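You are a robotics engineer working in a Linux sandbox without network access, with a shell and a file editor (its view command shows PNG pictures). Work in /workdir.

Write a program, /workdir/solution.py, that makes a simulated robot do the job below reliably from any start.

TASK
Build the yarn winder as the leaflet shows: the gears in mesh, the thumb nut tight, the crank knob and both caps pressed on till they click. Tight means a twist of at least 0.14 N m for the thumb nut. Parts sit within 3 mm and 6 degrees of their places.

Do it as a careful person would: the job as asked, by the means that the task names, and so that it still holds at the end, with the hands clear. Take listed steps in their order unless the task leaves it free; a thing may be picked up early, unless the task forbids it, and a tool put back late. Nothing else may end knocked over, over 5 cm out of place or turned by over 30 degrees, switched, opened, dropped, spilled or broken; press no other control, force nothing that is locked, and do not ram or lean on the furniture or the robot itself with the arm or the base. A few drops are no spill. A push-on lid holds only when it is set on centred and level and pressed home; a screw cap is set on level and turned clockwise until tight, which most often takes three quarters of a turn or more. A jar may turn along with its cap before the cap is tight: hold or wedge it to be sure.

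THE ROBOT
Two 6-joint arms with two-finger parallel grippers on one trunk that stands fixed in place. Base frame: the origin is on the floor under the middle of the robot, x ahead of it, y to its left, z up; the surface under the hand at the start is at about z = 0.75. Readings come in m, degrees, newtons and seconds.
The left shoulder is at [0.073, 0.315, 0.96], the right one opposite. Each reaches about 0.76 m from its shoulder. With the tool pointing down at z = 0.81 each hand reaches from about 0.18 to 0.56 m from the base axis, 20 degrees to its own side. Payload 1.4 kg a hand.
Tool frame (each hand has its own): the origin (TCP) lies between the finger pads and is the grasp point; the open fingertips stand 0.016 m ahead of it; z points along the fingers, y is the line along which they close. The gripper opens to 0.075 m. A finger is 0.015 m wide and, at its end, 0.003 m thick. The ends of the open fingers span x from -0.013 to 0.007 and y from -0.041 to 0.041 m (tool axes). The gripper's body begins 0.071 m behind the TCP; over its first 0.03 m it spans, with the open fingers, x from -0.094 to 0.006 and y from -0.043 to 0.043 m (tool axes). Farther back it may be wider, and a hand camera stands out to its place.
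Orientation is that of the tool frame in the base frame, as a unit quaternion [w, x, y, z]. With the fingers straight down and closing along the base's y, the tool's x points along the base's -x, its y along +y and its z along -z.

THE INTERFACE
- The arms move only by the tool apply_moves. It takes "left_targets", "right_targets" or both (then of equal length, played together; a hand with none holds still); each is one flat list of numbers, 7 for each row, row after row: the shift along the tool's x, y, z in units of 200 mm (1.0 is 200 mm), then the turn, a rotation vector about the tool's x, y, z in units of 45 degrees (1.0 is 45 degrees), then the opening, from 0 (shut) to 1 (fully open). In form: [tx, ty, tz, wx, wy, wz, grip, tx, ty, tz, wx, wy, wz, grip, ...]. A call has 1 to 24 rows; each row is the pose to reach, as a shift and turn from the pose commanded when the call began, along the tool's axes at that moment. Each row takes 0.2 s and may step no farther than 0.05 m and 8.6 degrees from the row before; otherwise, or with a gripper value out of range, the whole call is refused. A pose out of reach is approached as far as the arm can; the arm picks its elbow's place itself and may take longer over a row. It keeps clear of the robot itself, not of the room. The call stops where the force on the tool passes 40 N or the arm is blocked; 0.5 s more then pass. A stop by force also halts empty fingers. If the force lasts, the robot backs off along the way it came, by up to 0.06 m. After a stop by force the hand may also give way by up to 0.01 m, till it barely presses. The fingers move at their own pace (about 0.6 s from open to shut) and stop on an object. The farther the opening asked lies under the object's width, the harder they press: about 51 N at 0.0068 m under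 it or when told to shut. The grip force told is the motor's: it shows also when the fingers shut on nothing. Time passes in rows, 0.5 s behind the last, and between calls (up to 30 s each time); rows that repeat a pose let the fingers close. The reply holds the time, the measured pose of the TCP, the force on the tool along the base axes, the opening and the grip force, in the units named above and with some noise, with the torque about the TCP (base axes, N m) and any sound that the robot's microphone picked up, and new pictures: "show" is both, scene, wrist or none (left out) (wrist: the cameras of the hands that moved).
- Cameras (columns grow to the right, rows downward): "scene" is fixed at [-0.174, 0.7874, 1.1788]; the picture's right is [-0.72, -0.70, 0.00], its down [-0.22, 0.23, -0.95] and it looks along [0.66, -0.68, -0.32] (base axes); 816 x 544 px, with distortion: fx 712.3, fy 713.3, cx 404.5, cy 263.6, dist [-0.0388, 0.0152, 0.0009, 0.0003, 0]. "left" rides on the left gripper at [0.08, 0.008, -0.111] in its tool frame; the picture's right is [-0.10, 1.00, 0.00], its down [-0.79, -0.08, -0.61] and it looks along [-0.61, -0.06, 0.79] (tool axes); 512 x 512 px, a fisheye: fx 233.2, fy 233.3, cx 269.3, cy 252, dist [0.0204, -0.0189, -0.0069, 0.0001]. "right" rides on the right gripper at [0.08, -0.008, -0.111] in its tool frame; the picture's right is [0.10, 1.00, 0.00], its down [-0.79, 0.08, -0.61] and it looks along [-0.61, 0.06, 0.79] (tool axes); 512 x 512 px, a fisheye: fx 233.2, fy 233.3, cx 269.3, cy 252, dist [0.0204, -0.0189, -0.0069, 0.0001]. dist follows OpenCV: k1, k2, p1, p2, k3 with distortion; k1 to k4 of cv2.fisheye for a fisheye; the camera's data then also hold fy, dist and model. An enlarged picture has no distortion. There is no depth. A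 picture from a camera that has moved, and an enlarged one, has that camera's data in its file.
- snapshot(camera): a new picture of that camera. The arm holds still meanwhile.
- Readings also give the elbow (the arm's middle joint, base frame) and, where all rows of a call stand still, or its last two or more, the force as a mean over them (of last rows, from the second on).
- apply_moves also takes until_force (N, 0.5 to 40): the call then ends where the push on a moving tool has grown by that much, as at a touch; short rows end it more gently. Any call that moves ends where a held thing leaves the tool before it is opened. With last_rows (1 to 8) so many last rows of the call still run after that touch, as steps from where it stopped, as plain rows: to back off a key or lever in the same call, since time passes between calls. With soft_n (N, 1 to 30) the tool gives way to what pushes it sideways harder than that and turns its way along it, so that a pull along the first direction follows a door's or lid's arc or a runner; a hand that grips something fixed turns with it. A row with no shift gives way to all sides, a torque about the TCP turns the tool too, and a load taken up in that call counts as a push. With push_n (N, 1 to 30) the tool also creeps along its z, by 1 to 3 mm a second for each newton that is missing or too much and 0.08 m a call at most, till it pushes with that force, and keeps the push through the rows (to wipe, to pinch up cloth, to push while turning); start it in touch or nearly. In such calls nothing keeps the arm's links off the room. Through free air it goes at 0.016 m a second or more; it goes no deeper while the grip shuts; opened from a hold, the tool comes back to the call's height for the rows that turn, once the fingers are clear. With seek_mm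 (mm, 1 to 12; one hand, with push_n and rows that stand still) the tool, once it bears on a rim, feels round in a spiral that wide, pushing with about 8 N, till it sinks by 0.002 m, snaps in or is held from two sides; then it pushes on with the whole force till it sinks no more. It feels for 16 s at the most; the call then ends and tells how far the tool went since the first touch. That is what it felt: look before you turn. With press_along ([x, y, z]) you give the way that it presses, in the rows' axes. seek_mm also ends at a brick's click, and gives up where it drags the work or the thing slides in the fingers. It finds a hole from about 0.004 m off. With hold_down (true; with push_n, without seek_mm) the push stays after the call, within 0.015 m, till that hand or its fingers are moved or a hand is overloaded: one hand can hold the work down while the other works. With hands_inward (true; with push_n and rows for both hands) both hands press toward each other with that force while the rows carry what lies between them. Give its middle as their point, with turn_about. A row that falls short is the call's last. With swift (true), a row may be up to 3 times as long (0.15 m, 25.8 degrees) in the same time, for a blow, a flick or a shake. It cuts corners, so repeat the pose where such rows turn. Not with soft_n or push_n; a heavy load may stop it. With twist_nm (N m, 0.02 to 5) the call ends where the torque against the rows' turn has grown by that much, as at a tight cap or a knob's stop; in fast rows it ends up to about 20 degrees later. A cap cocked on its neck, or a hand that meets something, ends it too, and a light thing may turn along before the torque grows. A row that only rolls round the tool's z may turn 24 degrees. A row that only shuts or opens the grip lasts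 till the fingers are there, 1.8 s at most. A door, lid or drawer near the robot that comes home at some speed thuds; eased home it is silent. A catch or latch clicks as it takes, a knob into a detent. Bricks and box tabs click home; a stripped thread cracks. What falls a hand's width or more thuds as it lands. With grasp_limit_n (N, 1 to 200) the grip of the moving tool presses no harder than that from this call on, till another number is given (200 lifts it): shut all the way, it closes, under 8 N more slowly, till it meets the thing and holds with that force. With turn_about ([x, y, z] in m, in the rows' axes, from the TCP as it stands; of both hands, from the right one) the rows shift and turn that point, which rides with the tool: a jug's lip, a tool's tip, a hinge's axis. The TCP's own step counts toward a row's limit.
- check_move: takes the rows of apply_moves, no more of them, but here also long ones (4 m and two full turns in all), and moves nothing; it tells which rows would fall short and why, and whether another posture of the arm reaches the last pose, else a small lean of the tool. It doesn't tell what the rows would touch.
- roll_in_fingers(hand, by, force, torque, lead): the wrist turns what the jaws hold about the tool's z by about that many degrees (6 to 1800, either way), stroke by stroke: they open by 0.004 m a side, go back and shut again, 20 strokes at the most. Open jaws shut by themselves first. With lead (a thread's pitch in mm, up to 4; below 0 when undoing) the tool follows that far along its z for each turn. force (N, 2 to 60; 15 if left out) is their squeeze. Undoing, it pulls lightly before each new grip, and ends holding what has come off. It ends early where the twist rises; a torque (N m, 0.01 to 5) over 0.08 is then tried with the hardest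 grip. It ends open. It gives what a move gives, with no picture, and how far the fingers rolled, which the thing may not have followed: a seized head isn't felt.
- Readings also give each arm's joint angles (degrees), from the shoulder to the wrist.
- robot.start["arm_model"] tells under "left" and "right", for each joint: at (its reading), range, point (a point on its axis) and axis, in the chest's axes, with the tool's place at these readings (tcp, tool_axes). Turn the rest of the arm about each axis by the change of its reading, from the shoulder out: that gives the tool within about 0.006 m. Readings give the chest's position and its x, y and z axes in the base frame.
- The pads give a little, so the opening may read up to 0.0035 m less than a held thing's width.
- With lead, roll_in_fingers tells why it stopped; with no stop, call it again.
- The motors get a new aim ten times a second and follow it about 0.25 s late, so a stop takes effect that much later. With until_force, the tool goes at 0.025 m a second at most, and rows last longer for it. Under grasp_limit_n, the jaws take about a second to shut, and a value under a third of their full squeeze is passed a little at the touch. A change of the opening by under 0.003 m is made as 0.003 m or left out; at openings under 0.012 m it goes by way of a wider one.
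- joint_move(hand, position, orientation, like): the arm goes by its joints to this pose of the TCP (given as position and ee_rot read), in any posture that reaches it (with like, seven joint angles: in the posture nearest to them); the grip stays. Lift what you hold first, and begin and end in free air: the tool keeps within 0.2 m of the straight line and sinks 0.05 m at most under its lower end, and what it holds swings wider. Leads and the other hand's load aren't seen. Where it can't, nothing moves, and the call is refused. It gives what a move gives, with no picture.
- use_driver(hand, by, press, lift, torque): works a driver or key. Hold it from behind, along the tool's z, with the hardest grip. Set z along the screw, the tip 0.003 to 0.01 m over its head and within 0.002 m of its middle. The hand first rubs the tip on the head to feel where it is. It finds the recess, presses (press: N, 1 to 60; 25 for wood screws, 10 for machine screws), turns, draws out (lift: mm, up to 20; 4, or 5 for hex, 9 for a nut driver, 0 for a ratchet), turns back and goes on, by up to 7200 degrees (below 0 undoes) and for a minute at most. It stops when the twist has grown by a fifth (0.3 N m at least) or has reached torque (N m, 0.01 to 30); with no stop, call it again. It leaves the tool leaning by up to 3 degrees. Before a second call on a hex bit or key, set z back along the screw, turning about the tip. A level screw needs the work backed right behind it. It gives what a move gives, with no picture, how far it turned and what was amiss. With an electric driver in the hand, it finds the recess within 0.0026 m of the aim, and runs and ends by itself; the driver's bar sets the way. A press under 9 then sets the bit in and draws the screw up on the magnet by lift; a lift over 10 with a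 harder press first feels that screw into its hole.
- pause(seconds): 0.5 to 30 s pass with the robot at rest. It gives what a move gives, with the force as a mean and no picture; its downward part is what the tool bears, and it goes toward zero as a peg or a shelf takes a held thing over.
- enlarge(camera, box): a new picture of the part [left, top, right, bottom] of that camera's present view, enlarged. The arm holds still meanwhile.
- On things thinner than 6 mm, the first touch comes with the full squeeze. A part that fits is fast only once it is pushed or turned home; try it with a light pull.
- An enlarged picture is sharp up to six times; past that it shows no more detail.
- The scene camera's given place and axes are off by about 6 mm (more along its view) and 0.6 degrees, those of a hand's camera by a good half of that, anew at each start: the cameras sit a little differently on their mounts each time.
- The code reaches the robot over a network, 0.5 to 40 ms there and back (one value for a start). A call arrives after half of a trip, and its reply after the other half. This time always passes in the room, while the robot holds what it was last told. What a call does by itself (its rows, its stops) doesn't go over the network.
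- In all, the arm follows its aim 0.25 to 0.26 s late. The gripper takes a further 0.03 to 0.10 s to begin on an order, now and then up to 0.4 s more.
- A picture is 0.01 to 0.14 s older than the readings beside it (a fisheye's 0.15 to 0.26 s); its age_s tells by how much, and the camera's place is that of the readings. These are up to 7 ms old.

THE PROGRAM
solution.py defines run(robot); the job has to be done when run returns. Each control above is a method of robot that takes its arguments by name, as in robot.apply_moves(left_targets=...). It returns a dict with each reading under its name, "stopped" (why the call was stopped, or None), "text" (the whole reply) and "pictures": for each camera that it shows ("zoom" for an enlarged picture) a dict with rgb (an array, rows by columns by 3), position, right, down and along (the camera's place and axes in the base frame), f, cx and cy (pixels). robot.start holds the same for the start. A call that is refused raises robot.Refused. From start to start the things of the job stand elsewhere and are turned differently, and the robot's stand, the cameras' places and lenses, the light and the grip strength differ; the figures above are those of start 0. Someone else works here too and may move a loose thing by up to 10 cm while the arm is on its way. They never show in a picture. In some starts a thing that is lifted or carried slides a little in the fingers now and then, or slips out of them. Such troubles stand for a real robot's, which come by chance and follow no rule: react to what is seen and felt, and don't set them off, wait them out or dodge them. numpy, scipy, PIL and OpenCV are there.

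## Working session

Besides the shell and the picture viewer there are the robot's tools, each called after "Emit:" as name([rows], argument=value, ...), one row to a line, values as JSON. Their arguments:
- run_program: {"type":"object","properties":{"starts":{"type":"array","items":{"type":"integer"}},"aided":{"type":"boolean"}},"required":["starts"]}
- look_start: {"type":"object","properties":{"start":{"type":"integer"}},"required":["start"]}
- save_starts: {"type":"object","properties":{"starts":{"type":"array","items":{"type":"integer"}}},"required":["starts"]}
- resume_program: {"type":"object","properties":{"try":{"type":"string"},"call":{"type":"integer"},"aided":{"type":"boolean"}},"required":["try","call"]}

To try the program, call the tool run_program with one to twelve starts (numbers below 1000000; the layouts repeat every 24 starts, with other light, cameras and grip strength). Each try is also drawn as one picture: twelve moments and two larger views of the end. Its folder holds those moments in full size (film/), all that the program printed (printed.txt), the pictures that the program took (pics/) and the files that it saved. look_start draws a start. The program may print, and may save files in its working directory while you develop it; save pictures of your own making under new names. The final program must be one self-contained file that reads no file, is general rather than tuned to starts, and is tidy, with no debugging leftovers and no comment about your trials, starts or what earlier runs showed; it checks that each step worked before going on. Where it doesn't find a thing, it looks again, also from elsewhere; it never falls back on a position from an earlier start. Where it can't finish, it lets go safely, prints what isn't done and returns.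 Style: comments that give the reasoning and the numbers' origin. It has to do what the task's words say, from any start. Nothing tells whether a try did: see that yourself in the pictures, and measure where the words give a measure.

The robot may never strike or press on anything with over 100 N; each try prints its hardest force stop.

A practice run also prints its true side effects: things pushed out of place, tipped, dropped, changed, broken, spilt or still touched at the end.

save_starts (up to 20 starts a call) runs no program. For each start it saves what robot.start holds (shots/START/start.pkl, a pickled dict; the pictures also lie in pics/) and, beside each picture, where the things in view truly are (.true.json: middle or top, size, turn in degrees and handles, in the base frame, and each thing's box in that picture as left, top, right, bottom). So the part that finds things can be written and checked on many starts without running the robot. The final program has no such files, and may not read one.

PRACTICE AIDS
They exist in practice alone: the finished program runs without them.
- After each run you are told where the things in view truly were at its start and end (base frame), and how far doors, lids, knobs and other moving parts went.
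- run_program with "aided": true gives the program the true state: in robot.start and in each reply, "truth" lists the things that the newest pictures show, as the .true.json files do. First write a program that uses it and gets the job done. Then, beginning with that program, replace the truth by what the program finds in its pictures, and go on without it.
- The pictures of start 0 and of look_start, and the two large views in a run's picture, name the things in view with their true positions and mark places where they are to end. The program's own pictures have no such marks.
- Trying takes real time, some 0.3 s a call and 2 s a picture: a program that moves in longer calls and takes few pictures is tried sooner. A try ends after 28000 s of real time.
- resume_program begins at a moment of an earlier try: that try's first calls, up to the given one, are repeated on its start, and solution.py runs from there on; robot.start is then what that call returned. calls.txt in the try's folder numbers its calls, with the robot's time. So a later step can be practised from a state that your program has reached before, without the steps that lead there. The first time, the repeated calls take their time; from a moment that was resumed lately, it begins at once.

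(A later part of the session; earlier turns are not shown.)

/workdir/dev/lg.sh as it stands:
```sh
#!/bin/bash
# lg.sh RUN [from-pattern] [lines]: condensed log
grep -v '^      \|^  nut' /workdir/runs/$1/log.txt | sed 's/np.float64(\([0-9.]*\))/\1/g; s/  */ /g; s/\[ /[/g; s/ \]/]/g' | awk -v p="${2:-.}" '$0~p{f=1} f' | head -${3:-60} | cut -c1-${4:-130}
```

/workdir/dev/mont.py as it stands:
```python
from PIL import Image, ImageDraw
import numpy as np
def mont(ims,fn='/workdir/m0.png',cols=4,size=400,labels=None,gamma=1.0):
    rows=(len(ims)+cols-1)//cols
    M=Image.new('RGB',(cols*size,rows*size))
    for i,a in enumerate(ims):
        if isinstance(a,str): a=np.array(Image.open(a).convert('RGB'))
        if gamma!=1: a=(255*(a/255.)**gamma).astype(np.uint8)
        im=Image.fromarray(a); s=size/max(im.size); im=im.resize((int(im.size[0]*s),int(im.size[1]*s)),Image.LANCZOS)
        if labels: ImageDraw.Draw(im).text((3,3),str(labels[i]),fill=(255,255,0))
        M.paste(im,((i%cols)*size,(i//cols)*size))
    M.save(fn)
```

Emit:
run_program(starts=[7200,7201,7202,7205,7206,7208,7209,7215])

```text
start 7200: the program ran to its end; ended at 4491 s after 2086 calls; force stops 0; side effects: none; picture: runs/057_start7200/film.png
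truly, at the start (base frame, m): yarn winder base middle [0.45, 0.098, 0.827], turned 152.0 degrees; large gear middle [0.529, 0.48, 0.77], turned 134.0 degrees; medium gear middle [0.443, 0.336, 0.767], turned -95.0 degrees; small gear middle [0.526, 0.311, 0.779], turned 89.0 degrees; yarn plate middle [0.467, -0.271, 0.766], turned -132.0 degrees; winding cone middle [0.616, -0.018, 0.768], turned -1.0 degrees; tall yarn guide middle [0.569, -0.185, 0.814], turned -90.0 degrees; short yarn guide middle [0.569, -0.245, 0.794], turned -90.0 degrees; thumb nut middle [0.424, 0.405, 0.765], turned 128.0 degrees; axle cap middle [0.425, 0.47, 0.764], turned -125.0 degrees; crank knob middle [0.352, 0.313, 0.768], turned -5.0 degrees; cone cap middle [0.408, -0.07, 0.763], turned -102.0 degrees; cone board middle [0.474, -0.175, 0.762], turned -90.0 degrees; gear board middle [0.453, 0.395, 0.754], turned -95.0 degrees
truly, at the end (base frame, m): yarn winder base middle [0.446, 0.097, 0.827], turned 151.0 degrees; large gear middle [0.523, 0.054, 0.787], turned 131.0 degrees; medium gear middle [0.461, 0.089, 0.784], turned -167.0 degrees; small gear middle [0.425, 0.108, 0.796], turned 41.0 degrees; yarn plate middle [0.425, 0.108, 0.815], turned -79.0 degrees; winding cone middle [0.426, 0.108, 0.853], turned -10.0 degrees; tall yarn guide middle [0.367, 0.141, 0.81], turned 151.0 degrees; short yarn guide middle [0.313, 0.142, 0.804], turned -30.0 degrees; thumb nut middle [0.523, 0.054, 0.805], turned 62.0 degrees; crank knob middle [0.501, 0.079, 0.807], turned -25.0 degrees; cone cap middle [0.425, 0.109, 0.903], turned -109.0 degrees; gear board middle [0.453, 0.395, 0.754], turned -95.0 degrees; cone board middle [0.473, -0.175, 0.762], turned -90.0 degrees
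DROPPED.
fallen crank knob -0.09 0.7 [ -59.54
the fingers do not get round the crank knob.
fallen crank knob -0.09 0.73 [ -55.5
the crank knob sits badly in the fingers.
fallen crank knob -0.09 0.73 [ -51.5
DROPPED.
fallen short yarn guide 0.09 0.27 [ 
fallen short yarn guide 0 0.37 [-72.
fallen short yarn guide -0.09 0.3 [-
the short yarn guide is nowhere to be seen.
fallen short yarn guide 0.09 0.23 [ 
fallen short yarn guide 0 0.34 [-67.
fallen short yarn guide -0.09 0.28 [
the short yarn guide is nowhere to be seen.
fallen short yarn guide 0.09 0.23 [ 
fallen short yarn guide 0 0.3 [-46.7
fallen short yarn guide -0.09 0.27 [
the short yarn guide is nowhere to be seen.
DROPPED.
the tall yarn guide is not on its peg the right way.
fallen tall yarn guide 0.09 0.56 [ 1
neither arm can handle the tall yarn guide as it lies.
the tall yarn guide is not on its peg the right way.
END 9 2086 4491

start 7201: the program ran to its end; ended at 3008 s after 1479 calls; force stops 0; side effects: none; picture: runs/057_start7201/film.png
truly, at the start (base frame, m): yarn winder base middle [0.471, 0.003, 0.827], turned -98.0 degrees; large gear middle [0.548, 0.327, 0.77], turned -38.0 degrees; medium gear middle [0.347, 0.173, 0.763], turned -112.0 degrees; small gear middle [0.522, 0.209, 0.779], turned -90.0 degrees; yarn plate middle [0.473, -0.356, 0.766], turned -20.0 degrees; winding cone middle [0.565, -0.236, 0.8], turned -58.0 degrees; tall yarn guide middle [0.567, -0.323, 0.814], turned -98.0 degrees; short yarn guide middle [0.559, -0.382, 0.794], turned -98.0 degrees; thumb nut middle [0.442, 0.256, 0.765], turned 14.0 degrees; axle cap middle [0.357, 0.335, 0.764], turned 44.0 degrees; crank knob middle [0.356, 0.242, 0.768], turned 8.0 degrees; cone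 cap middle [0.385, -0.237, 0.764], turned -103.0 degrees; gear board middle [0.455, 0.295, 0.754], turned -90.0 degrees; cone board middle [0.475, -0.3, 0.762], turned -98.0 degrees; yarn winder leaflet middle [0.735, -0.005, 0.883], turned -90.0 degrees
truly, at the end (base frame, m): yarn winder base middle [0.471, 0.005, 0.827], turned -98.0 degrees; large gear middle [0.482, 0.092, 0.787], turned 67.0 degrees; medium gear middle [0.473, 0.022, 0.784], turned 13.0 degrees; small gear middle [0.468, -0.019, 0.796], turned 57.0 degrees; yarn plate middle [0.467, -0.019, 0.815], turned 57.0 degrees; winding cone middle [0.468, -0.019, 0.853], turned -34.0 degrees; tall yarn guide middle [0.459, -0.087, 0.81], turned -97.0 degrees; short yarn guide middle [0.488, -0.081, 0.778], turned 96.0 degrees; thumb nut middle [0.482, 0.092, 0.805], turned 26.0 degrees; axle cap middle [0.473, 0.022, 0.8], turned 61.0 degrees; crank knob middle [0.495, 0.122, 0.807], turned 158.0 degrees; cone cap middle [0.468, -0.018, 0.903], turned -74.0 degrees; gear board middle [0.455, 0.295, 0.754], turned -90.0 degrees; cone board middle [0.474, -0.3, 0.762], turned -98.0 degrees
DROPPED.
DROPPED.
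the fingers have missed the short yarn guide.
fallen short yarn guide 0.09 0.71 [7
neither arm can handle the short yarn guide as it lies.
neither arm can handle the short yarn guide as it lies.
DROPPED.
neither arm can handle the tall yarn guide as it lies.
fallen tall yarn guide 0.09 0.74 [  
END 10 1479 3008

start 7202: the program ran to its end; ended at 3586 s after 1712 calls; force stops 0; side effects: none; picture: runs/057_start7202/film.png
truly, at the start (base frame, m): yarn winder base middle [0.363, 0.124, 0.827], turned -158.0 degrees; large gear middle [0.471, 0.421, 0.77], turned -150.0 degrees; medium gear middle [0.291, 0.382, 0.767], turned -88.0 degrees; small gear middle [0.49, 0.28, 0.779], turned -90.0 degrees; yarn plate middle [0.377, -0.259, 0.766], turned -49.0 degrees; winding cone middle [0.477, -0.167, 0.8], turned -168.0 degrees; tall yarn guide middle [0.477, -0.217, 0.814], turned -97.0 degrees; short yarn guide middle [0.47, -0.276, 0.794], turned -97.0 degrees; thumb nut middle [0.312, 0.461, 0.757], turned 104.0 degrees; axle cap middle [0.349, 0.389, 0.764], turned -80.0 degrees; crank knob middle [0.39, 0.281, 0.768], turned -152.0 degrees; cone cap middle [0.273, -0.145, 0.764], turned 84.0 degrees; gear board middle [0.405, 0.345, 0.754], turned -90.0 degrees; cone board middle [0.384, -0.195, 0.762], turned -97.0 degrees; yarn winder leaflet middle [0.662, -0.018, 0.883], turned -88.0 degrees
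truly, at the end (base frame, m): yarn winder base middle [0.363, 0.124, 0.827], turned -159.0 degrees; large gear middle [0.445, 0.156, 0.787], turned 57.0 degrees; medium gear middle [0.38, 0.13, 0.784], turned -122.0 degrees; yarn plate middle [0.341, 0.116, 0.815], turned -30.0 degrees; winding cone middle [0.342, 0.116, 0.853], turned -118.0 degrees; tall yarn guide middle [0.278, 0.08, 0.824], turned -158.0 degrees; short yarn guide middle [0.255, 0.062, 0.804], turned 22.0 degrees; thumb nut middle [0.445, 0.156, 0.805], turned -25.0 degrees; crank knob middle [0.463, 0.184, 0.807], turned 99.0 degrees; cone cap middle [0.342, 0.116, 0.903], turned 14.0 degrees; gear board middle [0.405, 0.345, 0.754], turned -90.0 degrees; cone board middle [0.384, -0.195, 0.762], turned -97.0 degrees
t yarn guide 0 0.3 [  -5.
fallen short yarn guide -0.09 0.35 [
the short yarn guide is nowhere to be seen.
fallen short yarn guide 0.09 0.33 [1
fallen short yarn guide 0 0.31 [  -5
fallen short yarn guide -0.09 0.31 [
the short yarn guide is nowhere to be seen.
fallen short yarn guide 0.09 0.28 [1
fallen short yarn guide 0 0.28 [ -13
fallen short yarn guide -0.09 0.3 [-
the short yarn guide is nowhere to be seen.
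DROPPED.
fallen tall yarn guide 0.09 0.28 [ 9
fallen tall yarn guide 0 0.26 [-19.2
fallen tall yarn guide -0.09 0.32 [-
the tall yarn guide is nowhere to be seen.
fallen tall yarn guide 0.09 0.29 [ 9
fallen tall yarn guide 0 0.26 [-19.1
fallen tall yarn guide -0.09 0.63 [-
neither arm can handle the tall yarn guide as it lies.
fallen tall yarn guide 0.09 0.27 [ 9
fallen tall yarn guide 0 0.23 [-114.
fallen tall yarn guide -0.09 0.3 [-1
the tall yarn guide is nowhere to be seen.
END 9 1712 3586

start 7205: the program ran to its end; ended at 2282 s after 1181 calls; force stops 0; side effects: none; picture: runs/057_start7205/film.png
truly, at the start (base frame, m): yarn winder base middle [0.419, 0.144, 0.827], turned -1.0 degrees; large gear middle [0.543, 0.45, 0.77], turned 56.0 degrees; medium gear middle [0.342, 0.381, 0.767], turned 127.0 degrees; small gear middle [0.399, 0.242, 0.771], turned 45.0 degrees; yarn plate middle [0.349, -0.265, 0.766], turned -41.0 degrees; winding cone middle [0.548, -0.14, 0.8], turned 124.0 degrees; tall yarn guide middle [0.536, -0.221, 0.814], turned -95.0 degrees; short yarn guide middle [0.53, -0.28, 0.794], turned -95.0 degrees; thumb nut middle [0.37, 0.502, 0.762], turned 37.0 degrees; axle cap middle [0.416, 0.523, 0.756], turned 133.0 degrees; crank knob middle [0.351, 0.315, 0.768], turned 180.0 degrees; cone cap middle [0.342, -0.125, 0.764], turned 158.0 degrees; gear board middle [0.455, 0.395, 0.754], turned -90.0 degrees; cone board middle [0.442, -0.202, 0.762], turned -95.0 degrees
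truly, at the end (base frame, m): yarn winder base middle [0.417, 0.147, 0.827], turned -1.0 degrees; large gear middle [0.33, 0.149, 0.787], turned 148.0 degrees; medium gear middle [0.4, 0.147, 0.784], turned -7.0 degrees; small gear middle [0.44, 0.147, 0.796], turned 147.0 degrees; yarn plate middle [0.44, 0.146, 0.815], turned -33.0 degrees; winding cone middle [0.441, 0.146, 0.853], turned 158.0 degrees; tall yarn guide middle [0.509, 0.145, 0.81], turned -1.0 degrees; short yarn guide middle [0.545, 0.17, 0.79], turned 179.0 degrees; thumb nut middle [0.329, 0.149, 0.805], turned -67.0 degrees; axle cap middle [0.4, 0.148, 0.8], turned -40.0 degrees; crank knob middle [0.302, 0.167, 0.807], turned -24.0 degrees; cone cap middle [0.441, 0.147, 0.903], turned 30.0 degrees; gear board middle [0.455, 0.395, 0.754], turned -90.0 degrees; cone board middle [0.44, -0.202, 0.762], turned -95.0 degrees
DROPPED.
DROPPED.
fallen short yarn guide 0.09 0.68 [1
DROPPED.
END 11 1181 2282

start 7206: the program ran to its end; ended at 4010 s after 1885 calls; force stops 0; side effects: none; picture: runs/057_start7206/film.png
truly, at the start (base frame, m): yarn winder base middle [0.516, 0.136, 0.827], turned 91.0 degrees; large gear middle [0.426, 0.453, 0.77], turned 169.0 degrees; medium gear middle [0.374, 0.307, 0.767], turned 136.0 degrees; small gear middle [0.49, 0.33, 0.779], turned -90.0 degrees; yarn plate middle [0.36, -0.209, 0.766], turned 157.0 degrees; winding cone middle [0.493, -0.103, 0.8], turned 90.0 degrees; tall yarn guide middle [0.488, -0.202, 0.814], turned -104.0 degrees; short yarn guide middle [0.473, -0.26, 0.794], turned -104.0 degrees; thumb nut middle [0.325, 0.46, 0.765], turned 90.0 degrees; axle cap middle [0.307, 0.409, 0.764], turned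 154.0 degrees; crank knob middle [0.327, 0.239, 0.76], turned 12.0 degrees; cone cap middle [0.293, -0.104, 0.764], turned 103.0 degrees; gear board middle [0.405, 0.395, 0.754], turned -90.0 degrees; cone board middle [0.398, -0.169, 0.762], turned -104.0 degrees; yarn winder leaflet middle [0.692, 0.115, 0.883], turned -91.0 degrees
truly, at the end (base frame, m): yarn winder base middle [0.516, 0.135, 0.827], turned 91.0 degrees; large gear middle [0.517, 0.047, 0.787], turned -179.0 degrees; medium gear middle [0.516, 0.118, 0.784], turned 9.0 degrees; small gear middle [0.515, 0.158, 0.796], turned 59.0 degrees; yarn plate middle [0.515, 0.158, 0.815], turned -121.0 degrees; winding cone middle [0.515, 0.158, 0.853], turned 114.0 degrees; tall yarn guide middle [0.514, 0.227, 0.81], turned 90.0 degrees; short yarn guide middle [0.489, 0.262, 0.79], turned -89.0 degrees; thumb nut middle [0.517, 0.047, 0.805], turned -88.0 degrees; axle cap middle [0.516, 0.118, 0.8], turned -2.0 degrees; crank knob middle [0.327, 0.239, 0.76], turned 12.0 degrees; cone cap middle [0.515, 0.158, 0.903], turned 137.0 degrees; gear board middle [0.405, 0.395, 0.754], turned -90.0 degrees; cone board middle [0.396, -0.168, 0.762], turned -104.0 degrees
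the axle cap has shifted in the fingers.
the axle cap has shifted in the fingers.
the axle cap is not where it was.
the axle cap has shifted in the fingers.
the axle cap has shifted in the fingers.
the axle cap has shifted in the fingers.
DROPPED.
fallen short yarn guide 0.09 0.5 [12
DROPPED.
END 10 1885 4010

start 7208: the program ran to its end; ended at 3774 s after 1790 calls; force stops 0; side effects: none; picture: runs/057_start7208/film.png
truly, at the start (base frame, m): yarn winder base middle [0.452, 0.113, 0.827], turned 174.0 degrees; large gear middle [0.511, 0.45, 0.77], turned -90.0 degrees; medium gear middle [0.444, 0.35, 0.767], turned -90.0 degrees; small gear middle [0.358, 0.258, 0.771], turned 156.0 degrees; yarn plate middle [0.351, -0.212, 0.766], turned -31.0 degrees; winding cone middle [0.511, -0.12, 0.8], turned 45.0 degrees; tall yarn guide middle [0.558, -0.207, 0.814], turned -84.0 degrees; short yarn guide middle [0.564, -0.266, 0.794], turned -84.0 degrees; thumb nut middle [0.433, 0.463, 0.765], turned -118.0 degrees; axle cap middle [0.357, 0.462, 0.764], turned 132.0 degrees; crank knob middle [0.368, 0.331, 0.768], turned 158.0 degrees; cone cap middle [0.503, -0.227, 0.764], turned -47.0 degrees; gear board middle [0.449, 0.41, 0.754], turned -90.0 degrees; cone board middle [0.462, -0.206, 0.762], turned -84.0 degrees
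truly, at the end (base frame, m): yarn winder base middle [0.452, 0.113, 0.827], turned 174.0 degrees; large gear middle [0.539, 0.104, 0.787], turned 159.0 degrees; medium gear middle [0.469, 0.111, 0.784], turned -77.0 degrees; small gear middle [0.429, 0.115, 0.796], turned -112.0 degrees; yarn plate middle [0.429, 0.115, 0.815], turned 8.0 degrees; winding cone middle [0.429, 0.115, 0.853], turned 80.0 degrees; tall yarn guide middle [0.292, 0.13, 0.771], turned -6.0 degrees; short yarn guide middle [0.323, 0.101, 0.79], turned -6.0 degrees; thumb nut middle [0.54, 0.104, 0.805], turned 173.0 degrees; axle cap middle [0.469, 0.111, 0.8], turned 113.0 degrees; crank knob middle [0.43, 0.287, 0.76], turned 140.0 degrees; cone cap middle [0.429, 0.115, 0.903], turned 5.0 degrees; gear board middle [0.449, 0.41, 0.754], turned -90.0 degrees; cone board middle [0.461, -0.206, 0.762], turned -84.0 degrees
DROPPED.
fallen crank knob -0.09 0.44 [-96.39
neither arm can handle the crank knob as it lies.
fallen crank knob -0.09 0.42 [-92.07
neither arm can handle the crank knob as it lies.
fallen crank knob -0.09 0.48 [-100.2
neither arm can handle the crank knob as it lies.
DROPPED.
fallen short yarn guide 0.09 0.57 [ 
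DROPPED.
fallen tall yarn guide 0.09 0.3 [ 38
fallen tall yarn guide 0 0.37 [ -3.5
fallen tall yarn guide -0.09 0.4 [ -
the tall yarn guide is nowhere to be seen.
fallen tall yarn guide 0.09 0.44 [ 1
neither arm can handle the tall yarn guide as it lies.
fallen tall yarn guide 0.09 0.46 [ 3
neither arm can handle the tall yarn guide as it lies.
END 9 1790 3774

start 7209: the program ran to its end; ended at 5844 s after 2702 calls; force stops 0; side effects: none; picture: runs/057_start7209/film.png
truly, at the start (base frame, m): yarn winder base middle [0.452, 0.089, 0.827], turned -22.0 degrees; large gear middle [0.535, 0.483, 0.77], turned 139.0 degrees; medium gear middle [0.379, 0.25, 0.759], turned 89.0 degrees; small gear middle [0.442, 0.328, 0.779], turned -180.0 degrees; yarn plate middle [0.342, -0.24, 0.766], turned -153.0 degrees; winding cone middle [0.511, -0.335, 0.768], turned 4.0 degrees; tall yarn guide middle [0.542, -0.186, 0.814], turned -91.0 degrees; short yarn guide middle [0.541, -0.246, 0.794], turned -91.0 degrees; thumb nut middle [0.387, 0.505, 0.76], turned 123.0 degrees; axle cap middle [0.435, 0.442, 0.764], turned -60.0 degrees; crank knob middle [0.515, 0.279, 0.76], turned -135.0 degrees; cone cap middle [0.335, -0.093, 0.764], turned -92.0 degrees; gear board middle [0.455, 0.395, 0.754], turned -90.0 degrees; cone board middle [0.447, -0.175, 0.762], turned -91.0 degrees
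truly, at the end (base frame, m): yarn winder base middle [0.452, 0.09, 0.827], turned -23.0 degrees; large gear middle [0.371, 0.124, 0.787], turned 141.0 degrees; medium gear middle [0.436, 0.096, 0.784], turned -21.0 degrees; small gear middle [0.473, 0.08, 0.796], turned -42.0 degrees; yarn plate middle [0.473, 0.081, 0.815], turned 78.0 degrees; winding cone middle [0.473, 0.08, 0.853], turned 52.0 degrees; tall yarn guide middle [0.591, 0.102, 0.776], turned 148.0 degrees; short yarn guide middle [0.614, 0.088, 0.756], turned -107.0 degrees; thumb nut middle [0.371, 0.124, 0.805], turned 8.0 degrees; axle cap middle [0.436, 0.096, 0.8], turned 147.0 degrees; crank knob middle [0.183, 0.141, 0.056], turned 17.0 degrees; cone cap middle [0.473, 0.08, 0.903], turned 172.0 degrees; gear board middle [0.455, 0.395, 0.754], turned -90.0 degrees; cone board middle [0.445, -0.175, 0.762], turned -91.0 degrees

fallen crank knob -0.09 0.31 [-43.92
fallen crank knob 0 0.32 [-17.66  27
fallen crank knob 0.09 0.2 [-4.32 23
the crank knob is nowhere to be seen.
fallen crank knob -0.09 0.33 [  -8.4
fallen crank knob 0 0.35 [  -5.38   
fallen crank knob 0.09 0.36 [24.27 1
the crank knob is nowhere to be seen.
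the yarn plate has shifted in the fingers.
the cone cap is not where it was.
DROPPED.
neither arm can handle the short yarn guide as it lies.
neither arm can handle the short yarn guide as it lies.
neither arm can handle the short yarn guide as it lies.
DROPPED.
fallen tall yarn guide 0.09 0.62 [11
neither arm can handle the tall yarn guide as it lies.
fallen tall yarn guide 0.09 0.17 [12
fallen tall yarn guide 0 0.31 [  18.
fallen tall yarn guide -0.09 0.33 [ 
the tall yarn guide is nowhere to be seen.
fallen tall yarn guide 0.09 0.57 [11
neither arm can handle the tall yarn guide as it lies.
END 8 2702 5844

start 7215: the program ran to its end; ended at 3121 s after 1541 calls; force stops 0; side effects: none; picture: runs/057_start7215/film.png
truly, at the start (base frame, m): yarn winder base middle [0.488, 0.11, 0.827], turned -89.0 degrees; large gear middle [0.521, 0.524, 0.768], turned 100.0 degrees; medium gear middle [0.367, 0.248, 0.759], turned 54.0 degrees; small gear middle [0.437, 0.325, 0.779], turned 24.0 degrees; yarn plate middle [0.351, -0.253, 0.765], turned -164.0 degrees; winding cone middle [0.551, -0.12, 0.8], turned -96.0 degrees; tall yarn guide middle [0.579, -0.193, 0.814], turned -96.0 degrees; short yarn guide middle [0.573, -0.253, 0.794], turned -96.0 degrees; thumb nut middle [0.357, 0.513, 0.762], turned -128.0 degrees; axle cap middle [0.404, 0.372, 0.764], turned -15.0 degrees; crank knob middle [0.351, 0.352, 0.779], turned 90.0 degrees; cone cap middle [0.348, -0.027, 0.756], turned -47.0 degrees; gear board middle [0.432, 0.407, 0.754], turned -90.0 degrees; cone board middle [0.485, -0.174, 0.762], turned -96.0 degrees
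truly, at the end (base frame, m): yarn winder base middle [0.487, 0.11, 0.827], turned -89.0 degrees; large gear middle [0.484, 0.198, 0.787], turned 74.0 degrees; medium gear middle [0.486, 0.127, 0.784], turned 113.0 degrees; small gear middle [0.487, 0.087, 0.796], turned 45.0 degrees; yarn plate middle [0.487, 0.087, 0.815], turned -135.0 degrees; winding cone middle [0.487, 0.087, 0.853], turned -74.0 degrees; tall yarn guide middle [0.489, 0.018, 0.81], turned -89.0 degrees; short yarn guide middle [0.515, -0.016, 0.79], turned -88.0 degrees; thumb nut middle [0.485, 0.198, 0.805], turned 150.0 degrees; axle cap middle [0.486, 0.127, 0.8], turned -5.0 degrees; crank knob middle [0.465, 0.211, 0.795], turned 148.0 degrees; cone cap middle [0.487, 0.087, 0.903], turned -25.0 degrees; gear board middle [0.432, 0.407, 0.754], turned -90.0 degrees; cone board middle [0.485, -0.174, 0.762], turned -96.0 degrees
the large gear is not where it was.
DROPPED.
the fingers have missed the crank knob.
the crank knob is not on its peg the right way.
the crank knob is not on its peg the right way.
DROPPED.
fallen short yarn guide 0.09 0.75 [1
DROPPED.
END 10 1541 3121
```

```bash
cd /workdir && cp bak/final_b.py solution.py && dev/lg.sh 057_start7206 'checkpoint .* thumb nut' 400 120 | grep -v '^ fixture\|^ gear\|^ base\|^found [^a]' | head -62; ls runs/057_start7206/ov | wc -l
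```

```text
[checkpoint 577 thumb nut 1101 s]
grasp axle cap left 1 0.0 1.7
 lies [1.38 0.88 -0.31 -0.02 0.07 0.01] 0.9
 gripped [-0.71 -1.32 -0.89] 16.7 18.0
 flipped? 0.86 0.87
 held [-0.45 -0.12 0.46 -0.03 0.34 0.01] 0.86
 slid? 0.09 0.08
 held [0.03 -0.03 0.22 -0.01 0.25 0.] 0.09
While fitting the axle cap: the axle cap has shifted in the fingers.
 set down [0.33 0.6 -1.85 -0.14 -0.38 0.01]
 cocked? 0.0 0.12
 inspected axle cap [0. 0.13 9.55 0.04 -0.01 0.] [0.0, 0.0, 0.0]
found axle cap 0.87 
grasp axle cap left 1 0.0 2.01
 lies [0.54 -0.48 -0.57 0.01 0.06 -0.02] 0.93
 gripped [0.63 -0.01 -1.98] 16.7 18.0
 flipped? 0.91 0.87
 held [-0.4 -0.06 0.38 0.02 0.56 -0.] 0.91
 slid? 0.18 0.29
 held [0.89 0.03 0.56 0.02 -0.17 0.] 0.18
While fitting the axle cap: the axle cap has shifted in the fingers.
 set down [0.28 -0.94 -0.8 -0.23 -0.09 0.02]
 cocked? 0.0 0.12
 inspected axle cap [0.06 -0.08 10.05 -0.01 -0.01 -0.] [0.0, 0.0, 0.0]
found axle cap 0.87 
grasp axle cap left 1 0.0 1.69
 lies [0.23 -0.19 0.14 0. -0.01 0.] 0.0
While fitting the axle cap: the axle cap is not where it was.
 cocked? 0.0 0.13
 inspected axle cap [0.07 0.11 8.89 0.02 0. 0.] [0.0, 0.0, 0.0]
found axle cap 0.87 
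grasp axle cap left 1 0.0 2.3
 lies [1.6 -0.48 -0.44 0.03 0.04 -0.] 0.89
 gripped [1.03 -0.07 -1.05] 16.7 18.0
 flipped? 0.91 0.85
 held [0.46 0. 0.58 -0.07 0.35 -0.] 0.91
 slid? 0.2 0.17
 held [0.05 -0.08 0.16 -0.02 0.15 -0.01] 0.2
While fitting the axle cap: the axle cap has shifted in the fingers.
 set down [0.43 0.07 -0.64 -0.12 -0.17 -0.19]
 inspected tall yarn guide [-0.47 0.01 3.15 -0.15 0.23 0.05] [0.02, 0.02, 0.0]
found axle cap 0.86 
grasp axle cap left 1 0.0 1.69
 lies [1.05 -0.3 -0.48 0.02 0.03 0.01] 0.91
 gripped [1.12 -0.06 -0.91] 17.0 18.0
 flipped? 0.91 0.83
 held [-0.65 -0.03 0. 0.06 -0.01 -0.] 0.91
 slid? 0.15 0.2
 held [0.36 -0.1 0.31 -0.01 0.21 -0.] 0.15
While fitting the axle cap: the axle cap has shifted in the fingers.
 set down [0.34 -0.28 -0.82 -0.39 -0.04 0.17]
 cocked? 0.02 0.12
 inspected axle cap [-0.09 -0.02 10.54 -0.02 -0.03 -0.] [0.0, 0.0, 0.02]
found axle cap 0.88 
grasp axle cap left 1 0.0 1.28
 lies [0.79 -0.86 -0.45 0.01 -0.01 -0.03] 0.9
 gripped [0.86 -0.26 -0.82] 16.7 18.0
 flipped? 0.91 0.84
 held [-0.47 -0.01 0.2 0. 0.16 -0.] 0.91
 slid? 0.13 0.13
 held [0.28 -0.08 0.2 0. -0.11 -0.] 0.13
While fitting the axle cap: the axle cap has shifted in the fingers.
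168
```

```bash
cd /workdir && python3 - <<'EOF'
import re,sys; sys.path.insert(0,'dev')
from mont import mont
L=[l for l in open('runs/057_start7206/log.txt') if re.match(r' held | lies | base | inspected |  nut |fallen',l)]
k=[i for i,l in enumerate(L) if l.startswith(' held') and float(l.split()[-1])<.25]
print(k,len(L))
ids=[k[0]-1,k[0],k[1],k[2]]
mont([f'runs/057_start7206/ov/{i:03}.jpg' for i in ids],cols=4,size=330,labels=ids)
EOF
dev/lg.sh 057_start7206 'checkpoint .* thumb nut' 600 120 | grep -v '^ fixture\|^ gear\|^ base\|^found [^a]' | sed -n 63,84p
```

```text
[58, 64, 74, 80, 86] 166
 set down [0.95 0.33 -0.78 -0.12 -0.1 0.01]
 cocked? 0.0 0.09
 inspected axle cap [-0.03 -0.04 9.96 0. -0.01 0.] [0.0, 0.0, 0.0]
found axle cap 0.85 
grasp axle cap left 1 10.0 1.33
 lies [1.29 -0.35 -0.6 -0.08 0.02 -0.01] 0.88
 gripped [-0.28 -0.02 -0.17] 16.7 18.0
 flipped? 0.91 0.84
 held [-0.47 -0.02 -0. 0.09 -0.04 -0.02] 0.91
 flipped? 0.74 0.69
 held [-0.18 0.01 0.6 0.01 0.76 -0.] 0.74
 peck along/side/z [-0.68 2.68 -0.67] [0. 3.] 2.5 
 peck along/side/z [-0.76 0.11 -7.18] [-0.56 -0.] 2.5 
 beside? axle cap [0.48 -0.49 0.34]
 lower 0.0 3.5 [-0.04 -0.39 -0.66 -0.11 0.14 -0.32] 
 pulse 8 [0.36 -0.47 -0.65 -0.09 0.27 -0.07] 
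 pulse 12 [0.25 -1.15 -0.45 0.04 0.23 -0.17] 
 pulse 16 [0.01 -0.79 -0.36 0.12 0.09 -0.16] 
 pulse 20 [0.19 -0.39 -1.86 -0. 0.13 -0.16] heard: snap
 lower 0.0 0 [0.49 -0.68 -0.97 0.12 0.08 -0.31] 
 inspected axle cap [0.2 0.38 0.2 -0.02 0.07 -105.43] [0.4, 0.45, 0.42]
[checkpoint 1416 axle cap 2975 s]
```

View /workdir/m0.png

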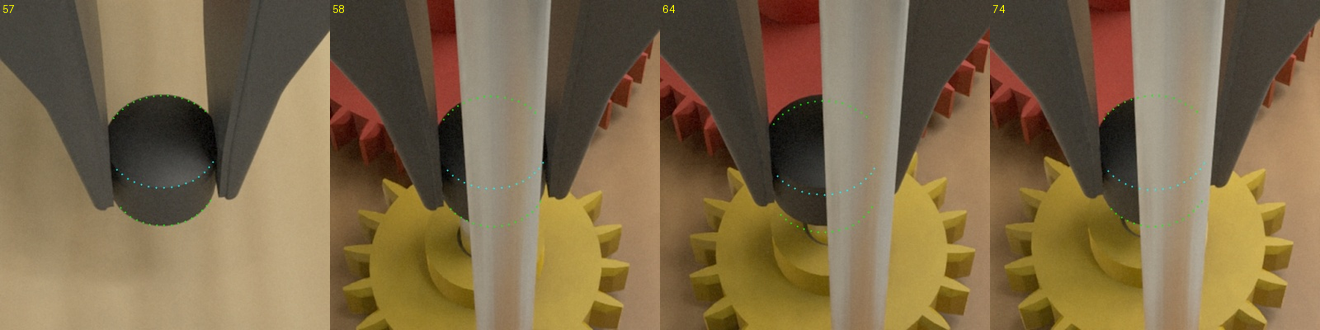

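```bash
cd /workdir && ls src && grep -n "def sight_held" -A60 src/j*.py
```

```text
a_head.py
b_kin.py
c1_shape.py
c2_view.py
d_models.py
f1_survey.py
f2_find.py
g_arm.py
h_plan.py
i_bench.py
j_job.py
k_run.py
30:    def sight_held(self, arm, spread):
31-        """Measure how the part sits in the fingers."""
32-        part = arm.part
33-        view = arm.enlarge(apply(arm.held, part.bulk.hull))
34-        tool = view.pose @ inv(arm.cal.eye)
35-
36-        def fit(T):
37-            return part.model.fit(T, [view], spread, frame=tool @ pose(p=PAD))
38-
39-        T, share = fit(tool @ arm.hold)
40-        if share < .55:  # it may have slid down or turned between the pads
41-            drops = np.arange(4 * MM, min(part.height, 45 * MM), 4 * MM)
42-            turns = pose(about(EY, np.array([-45, -35, -25, -15, 15, 25, 35, 45]) * DEG), PAD) @ pose(p=-PAD)
43-            slid, better = best_of(map(fit, np.r_[backed_off(tool, -drops), tool @ turns] @ arm.hold))
44-            say(' slid?', share, better)  #DBG
45-            if better > max(share + .2, .5):
46-                T, share = slid, better
47-        if part.flip is not None:
48-            flipped, better = fit(T @ part.flip)
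49-            if better > .4: say(' flipped?', share, better)  #DBG
50-            if better > max(share + .15, .65):
51-                arm.hold = inv(tool) @ flipped
52-                raise Trouble('the %s is the other way up' % part.name)
53-        say(' held', mm(inv(tool @ pose(p=PAD)) @ T @ inv(arm.hold) @ pose(p=PAD)), share); shot(view, part.shape, T)  #DBG
54-        if share < .25:
55-            raise Trouble('the %s has shifted in the fingers' % part.name)
56-        arm.hold = inv(tool) @ T
57-
58-    def reach_for(self, part, T, costs):
59-        """Put open fingers round a part by the cheapest hold, after a last look from just above it.
60-        Returns the arm, the part's pose as seen, the hold and its width."""
61-        if self.attempt:  # vary the hold after one has failed
62-            costs = costs + self.random.normal(0, .4, costs.shape[:3] + (1,))
63-        side, grip, lean, heading = np.unravel_index(costs.argmin(), costs.shape)
64-        if costs.min() == np.inf:
65-            raise Trouble('neither arm can handle the %s as it lies' % part.name)
66-        arm, hold, width = self.arms[side], part.holds[grip, lean, heading], part.widths[grip]
67-        say('grasp', part.name, arm.name, grip, LEANS[lean] / DEG, costs.min())  #DBG
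68-        arm.grip = (width + JAW_ROOM) / GRIP_MAX
69-        self.move(arm, backed_off(T @ hold, HOVER))
70-        view = arm.enlarge(apply(T, part.bulk.hull))
71-        seen, share = part.model.fit(T, [view], within(2.5, (1, 1, 3)), self.blinds(part))
72-        say(' lies', mm(inv(T) @ seen), share); shot(view, part.shape, seen)  #DBG
73-        if share < .2:
74-            raise Trouble('the %s is not where it was' % part.name)
75-        if arm.arrive(seen @ hold, 1.2 * MM, HOVER) > 4 * MM:
76-            raise Trouble('the fingers do not get round the %s' % part.name)
77-        return arm, seen, hold, width
78-
79-    def grasp(self, part, costs):
80-        """Take a part by the cheapest hold, and check by the opening that the fingers have it."""
81-        arm, seen, hold, width = self.reach_for(part, self.places[part], costs)
82-        arm.clicked = False
83-        arm.set_grip(0)
84-        say(' gripped', (arm.tool - seen @ hold)[:3, 3] * 1e3, arm.opening * 1e3, width * 1e3)  #DBG
85-        if not -4.5 * MM < arm.opening - width < 2 * MM:  # the pads give by up to 3.5 mm
86-            raise Trouble('the fingers have missed the %s' % part.name)
87-        # Closing turns the part square to the pads and moves it to the middle between them.
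88-        local, centre = inv(arm.tool) @ seen, apply(hold, PAD)
89-        turn = turn_onto(local[:3, :3] @ hold[:3, 1], EY) @ local[:3, :3]
90-        arm.part, arm.width, arm.hold = part, width, pose(turn, apply(local, centre) * [1, 0, 1] - turn @ centre)
```

```bash
cd /workdir && grep -n "def search_base" -A50 src/i*.py; grep -n "def fallen" -A70 src/f2*.py; grep -n "def blinds" -A20 src/*.py; grep -n "def hidden" -A30 src/*.py
```

```text
167:    def search_base(self, part):
168-        """Look closely along the base, from the part's seat on. The plan is blind to wood that lies on wood."""
169-        for x in sorted((-.09, 0, .09), key=lambda x: abs(x - self.seat(part)[0, 3])):
170-            spot = np.array([x, 0, DECK * MM])
171-            views = [wide for _, wide in self.views_on_base(spot, 3)]
172-            T, share = fallen(part, apply(self.base.pose, spot), views, self.blinds(part))
173-            say('fallen', part.name, x, share, mm(inv(self.base.pose) @ T), judge(self, part, T)); [shot(view, part.shape, T) for view in views]; save((self, part, spot, views, dict(self.robot.truth)), f'fallen{self.robot.n}.pkl')  #DBG
174-            if share > .4:
175-                self.places[part] = T
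176-                return
177-
178-    def find_fixtures_again(self, views):
179-        """Each fixture is tried where it was and where its colour is now, in case it has been moved."""
180-        for fixture, side in zip(self.fixtures, (0, 1, -1)):
181-            model = Model(BOARD, 'wood') if side else self.assembly()
182-            old = spin(yaw_of(fixture.pose), (*fixture.pose[:2, 3], TABLE))
183-            new = find_slab(views, 'board' if side else 'beech', fixture.bulk, side)
184-            new = new @ spin(np.pi * (new[:3, 0] @ old[:3, 0] < 0))
185-            fits = [model.fit(T, views, within((5, 5, .01), (.001, .001, 2))) for T in (old, new)]
186-            say(' fixture', [(mm(inv(old) @ T)[[0, 1, 5]], round(q, 2)) for T, q in fits])  #DBG
187-            fixture.pose = best_of(fits)[0]
188-
189-    def find(self, part, spots=()):
190-        """Look closely where a part is expected, then at the spots, until one place shows it well."""
191-        T, share, others = self.places.get(part), 0, self.blinds(part)
192-        for spot in ([] if T is None else [None]) + list(spots):
193-            if share > .6:
194-                break
195-            expected, spot = spot is None, apply(T, part.shape.middle) if spot is None else spot
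196-            views = self.close_ups(spot, part)
197-            if views and expected:
198-                T = part.model.fit(T, views, within(1.5, 1.5), others)[0]
199-                share = fit_each(part.model, T, views, others)[1]
200-            if views and share <= .6:
201-                T, share = best_of([(T, share), recognise(part, spot, views, self.fixtures, others)])
202-        say('found', part.name, share, judge(self, part, T))  #DBG
203-        self.places.pop(part, None)
204-        if share > .35:
205-            self.places[part] = settled(part, T, self.fixtures)
206-
207-    def sight_base(self, arm, spot):
208-        """Measure the base around a spot given in its frame, and return the two pictures. The arm's error
209-        differs from pose to pose by some millimetres, so only what is seen from one pose fits together."""
210-        spot, below = apply(self.base.pose, [spot, (*spot[:2], DECK * MM)])
211-        views = [arm.enlarge(cube(spot, .035)), arm.enlarge(cube(below, .1))]
212-        prior = shifted(level(self.base.pose), (TABLE - self.base.pose[2, 3]) * EZ)
213-        others = [(part.bulk, T) for part, T in self.places.items()]
214-        others += [(arm.part.bulk, arm.held) for arm in self.arms if arm.part]
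215-        for _ in range(2):
216-            T, share = self.assembly().fit(prior, views, within((3, 3, 1.5), (.15, .15, 1)), others, pose(p=below))
217-            if share > .7 or not self.follow_gears(T, views, others):
187:def fallen(part, spot, views, others):
188-    """Search round a spot for a long part that has fallen on the base and may lean on what is mounted there.
189-    It is tried at every place, standing and lying at every heading, with the slope that brings its middle lowest.
190-    Colour does not tell wood from wood, so only contrast counts. Returns the best pose and its agreement."""
191-    step, reach = 3 * MM, 36  # cells to each side: 54 mm for its middle, and as much again for its ends
192-    cells = spot * FLAT + grid(*[(-reach * step, (reach + .5) * step)] * 2, step, 0)
193-    tops = np.full(cells.shape[:2], FLOOR)
194-    for z in FLOOR + np.arange(1, 70, 2) * MM:  # it would not stay on anything higher than the plate
195-        solid = [shape.distance(apply(inv(T), cells.reshape(-1, 3) + z * EZ)) < 0 for shape, T in others]
196-        tops[np.any(solid, 0).reshape(tops.shape)] = z + 1 * MM
197-    middles = cells[reach // 2:-reach // 2, reach // 2:-reach // 2].reshape(-1, 3)
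198-    marks, sloping = np.linspace(-.48, .48, 13) * part.height, about(EY, np.arange(45, 136, 3) * DEG)
199-    model, tries = Model(part.shape, 'any'), []
200-    for turns in [np.eye(3)[None], *about(EZ, np.arange(0, 360, 6)[:, None] * DEG) @ sloping]:
201-        axis = middles[:, None, None] + marks[:, None] * turns[:, None, :, 2]  # by place, slope and mark
202-        i, j = np.moveaxis(np.round((axis - cells[0, 0])[..., :2] / step).astype(int), -1, 0)
203-        heights = (tops[i, j] - axis[..., 2]).max(2) + part.shape.high[0] * norm(turns[:, :2, 2])
204-        places = pose(turns[heights.argmin(1)], middles + np.outer(heights.min(1), EZ))
205-        for roll in (0, 90) if part.period == np.pi else (0,):
206-            centred = spin(roll * DEG) @ pose(p=-part.shape.middle)
207-            edges = [Edges(view, part.shape, pose(turns[len(turns) // 2], spot) @ centred) for view in views]
208-            rated = [found.rate(places @ centred, 'any', 2 * MM, 60) for found in edges if len(found.u) > 8]
209-            rating = sum(total / tried for total, tried in rated) + np.zeros(len(places))
210-            tries += [(places[k] @ centred, rating[k]) for k in rating.argsort()[-2:]]
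211-
212-    def best(count):
213-        return [T for T, _ in sorted(tries, key=lambda found: -found[1])[:count]]
214-
215-    tries = [model.narrow_down(T, views, within(2.5, 4), others) for T in best(40)]
216-    return best_of(model.fit(T, views, within(1.5, 3), others) for T in best(8))
217-
218-
219-def find_holder(views, board):
220-    """The guides' holder is fixed to a corner of the cone board, which looks the same turned round."""
221-    return max((board.pose @ spin(turn) @ HOLDER_AT for turn in (0, np.pi)),
222-               key=lambda T: Model(HOLDER, 'beech').agreement(T, views))
src/i_bench.py:50:    def blinds(self, without=None):
src/i_bench.py-51-        """What may hide a part from a camera. The boards lie too low for that."""
src/i_bench.py-52-        held = [(arm.part.bulk, arm.held) for arm in self.arms if arm.part not in (None, without)]
src/i_bench.py-53-        return held + [(shape, T) for shape, T in self.obstacles(without) if shape is not BOARD_BULK]
src/i_bench.py-54-
src/i_bench.py-55-    def assembly(self):
src/i_bench.py-56-        """A model of the base with all that is on it."""
src/i_bench.py-57-        def others(part):
src/i_bench.py-58-            return [(other.bulk, T) for other, T in self.mounted.items() if other is not part]
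src/i_bench.py-59-        members = [(part.shape, T, part.colour, others(part)) for part, T in self.mounted.items()]
src/i_bench.py-60-        return Model(BASE, 'wood', others(None), members)
src/i_bench.py-61-
src/i_bench.py-62-    def seat(self, part):
src/i_bench.py-63-        """Where a part belongs, in the base's frame."""
src/i_bench.py-64-        at, height = SEATS[part][:2]
src/i_bench.py-65-        T, mate = pose(p=np.r_[at, height] * MM), self.mounted.get(MATES.get(part))
src/i_bench.py-66-        if part is KNOB:
src/i_bench.py-67-            return mate @ T
src/i_bench.py-68-        if part is PLATE:
src/i_bench.py-69-            return T @ spin(yaw_of(mate))
src/i_bench.py-70-        if mate is not None:  # gears in mesh: a tooth of one faces a gap of the other
src/c2_view.py:42:    def hidden(self, X, others, grow=.6 * MM):
src/c2_view.py-43-        """Which points (camera frame) lie behind the own hand or other things (shape, true pose)."""
src/c2_view.py-44-        hidden = np.zeros(len(X), bool)
src/c2_view.py-45-        rays, to_camera = unit(X), inv(self.pose)
src/c2_view.py-46-        for shape, T in self.own + [(shape, to_camera @ T) for shape, T in others]:
src/c2_view.py-47-            middle = apply(T, shape.middle)
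src/c2_view.py-48-            near = ~hidden & (norm(np.cross(rays, middle)) < shape.radius + grow)
src/c2_view.py-49-            if near.any():
src/c2_view.py-50-                back = inv(T)
src/c2_view.py-51-                hidden[near] = shape.crossed(apply(back, X[near]), back[:3, 3], grow)[0]
src/c2_view.py-52-        return hidden
src/c2_view.py-53-
src/c2_view.py-54-    def profiles(self, image, u, normal, steps):
src/c2_view.py-55-        """The image along each normal, averaged over three pixels sideways."""
src/c2_view.py-56-        line = u[:, None] + steps[:, None] * normal[:, None]
src/c2_view.py-57-        side = (normal[:, ::-1] * [1, -1])[:, None]
src/c2_view.py-58-        return sum(self.sample(image, line + k * side) for k in (-1, 0, 1)) / 3
src/c2_view.py-59-
src/c2_view.py-60-    def find_edges(self, u, normal, reach, grey=1.):
src/c2_view.py-61-        """Offset (pixels) and contrast of the likeliest colour edge along each normal."""
src/c2_view.py-62-        step = max(.5, reach / 12)
src/c2_view.py-63-        steps = np.arange(-round(reach / step) - 2, round(reach / step) + 3) * step
src/c2_view.py-64-        colour = self.profiles(self.colour, u, normal, steps)
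src/c2_view.py-65-        colour *= np.float32([grey, 1, 1]) / (colour[..., 0].mean(1) + 12)[:, None, None]
src/c2_view.py-66-        slope = norm(colour[:, 2:] - colour[:, :-2])
src/c2_view.py-67-        before, here, after = slope[:, :-2], slope[:, 1:-1], slope[:, 2:]
src/c2_view.py-68-        score = ((here >= after) & (here > before)) * np.sqrt(here) * np.exp(-.8 * (steps[2:-2] / reach) ** 2)
src/c2_view.py-69-        best = np.arange(len(u)), score.argmax(1)
src/c2_view.py-70-        a, b, c = before[best], here[best], after[best]
src/c2_view.py-71-        offset = steps[2:-2][best[1]] + step * np.clip(.5 * (a - c) / np.minimum(a - 2 * b + c, -1e-9), -1, 1)
src/c2_view.py-72-        return offset, b * (score[best] > 0)
```

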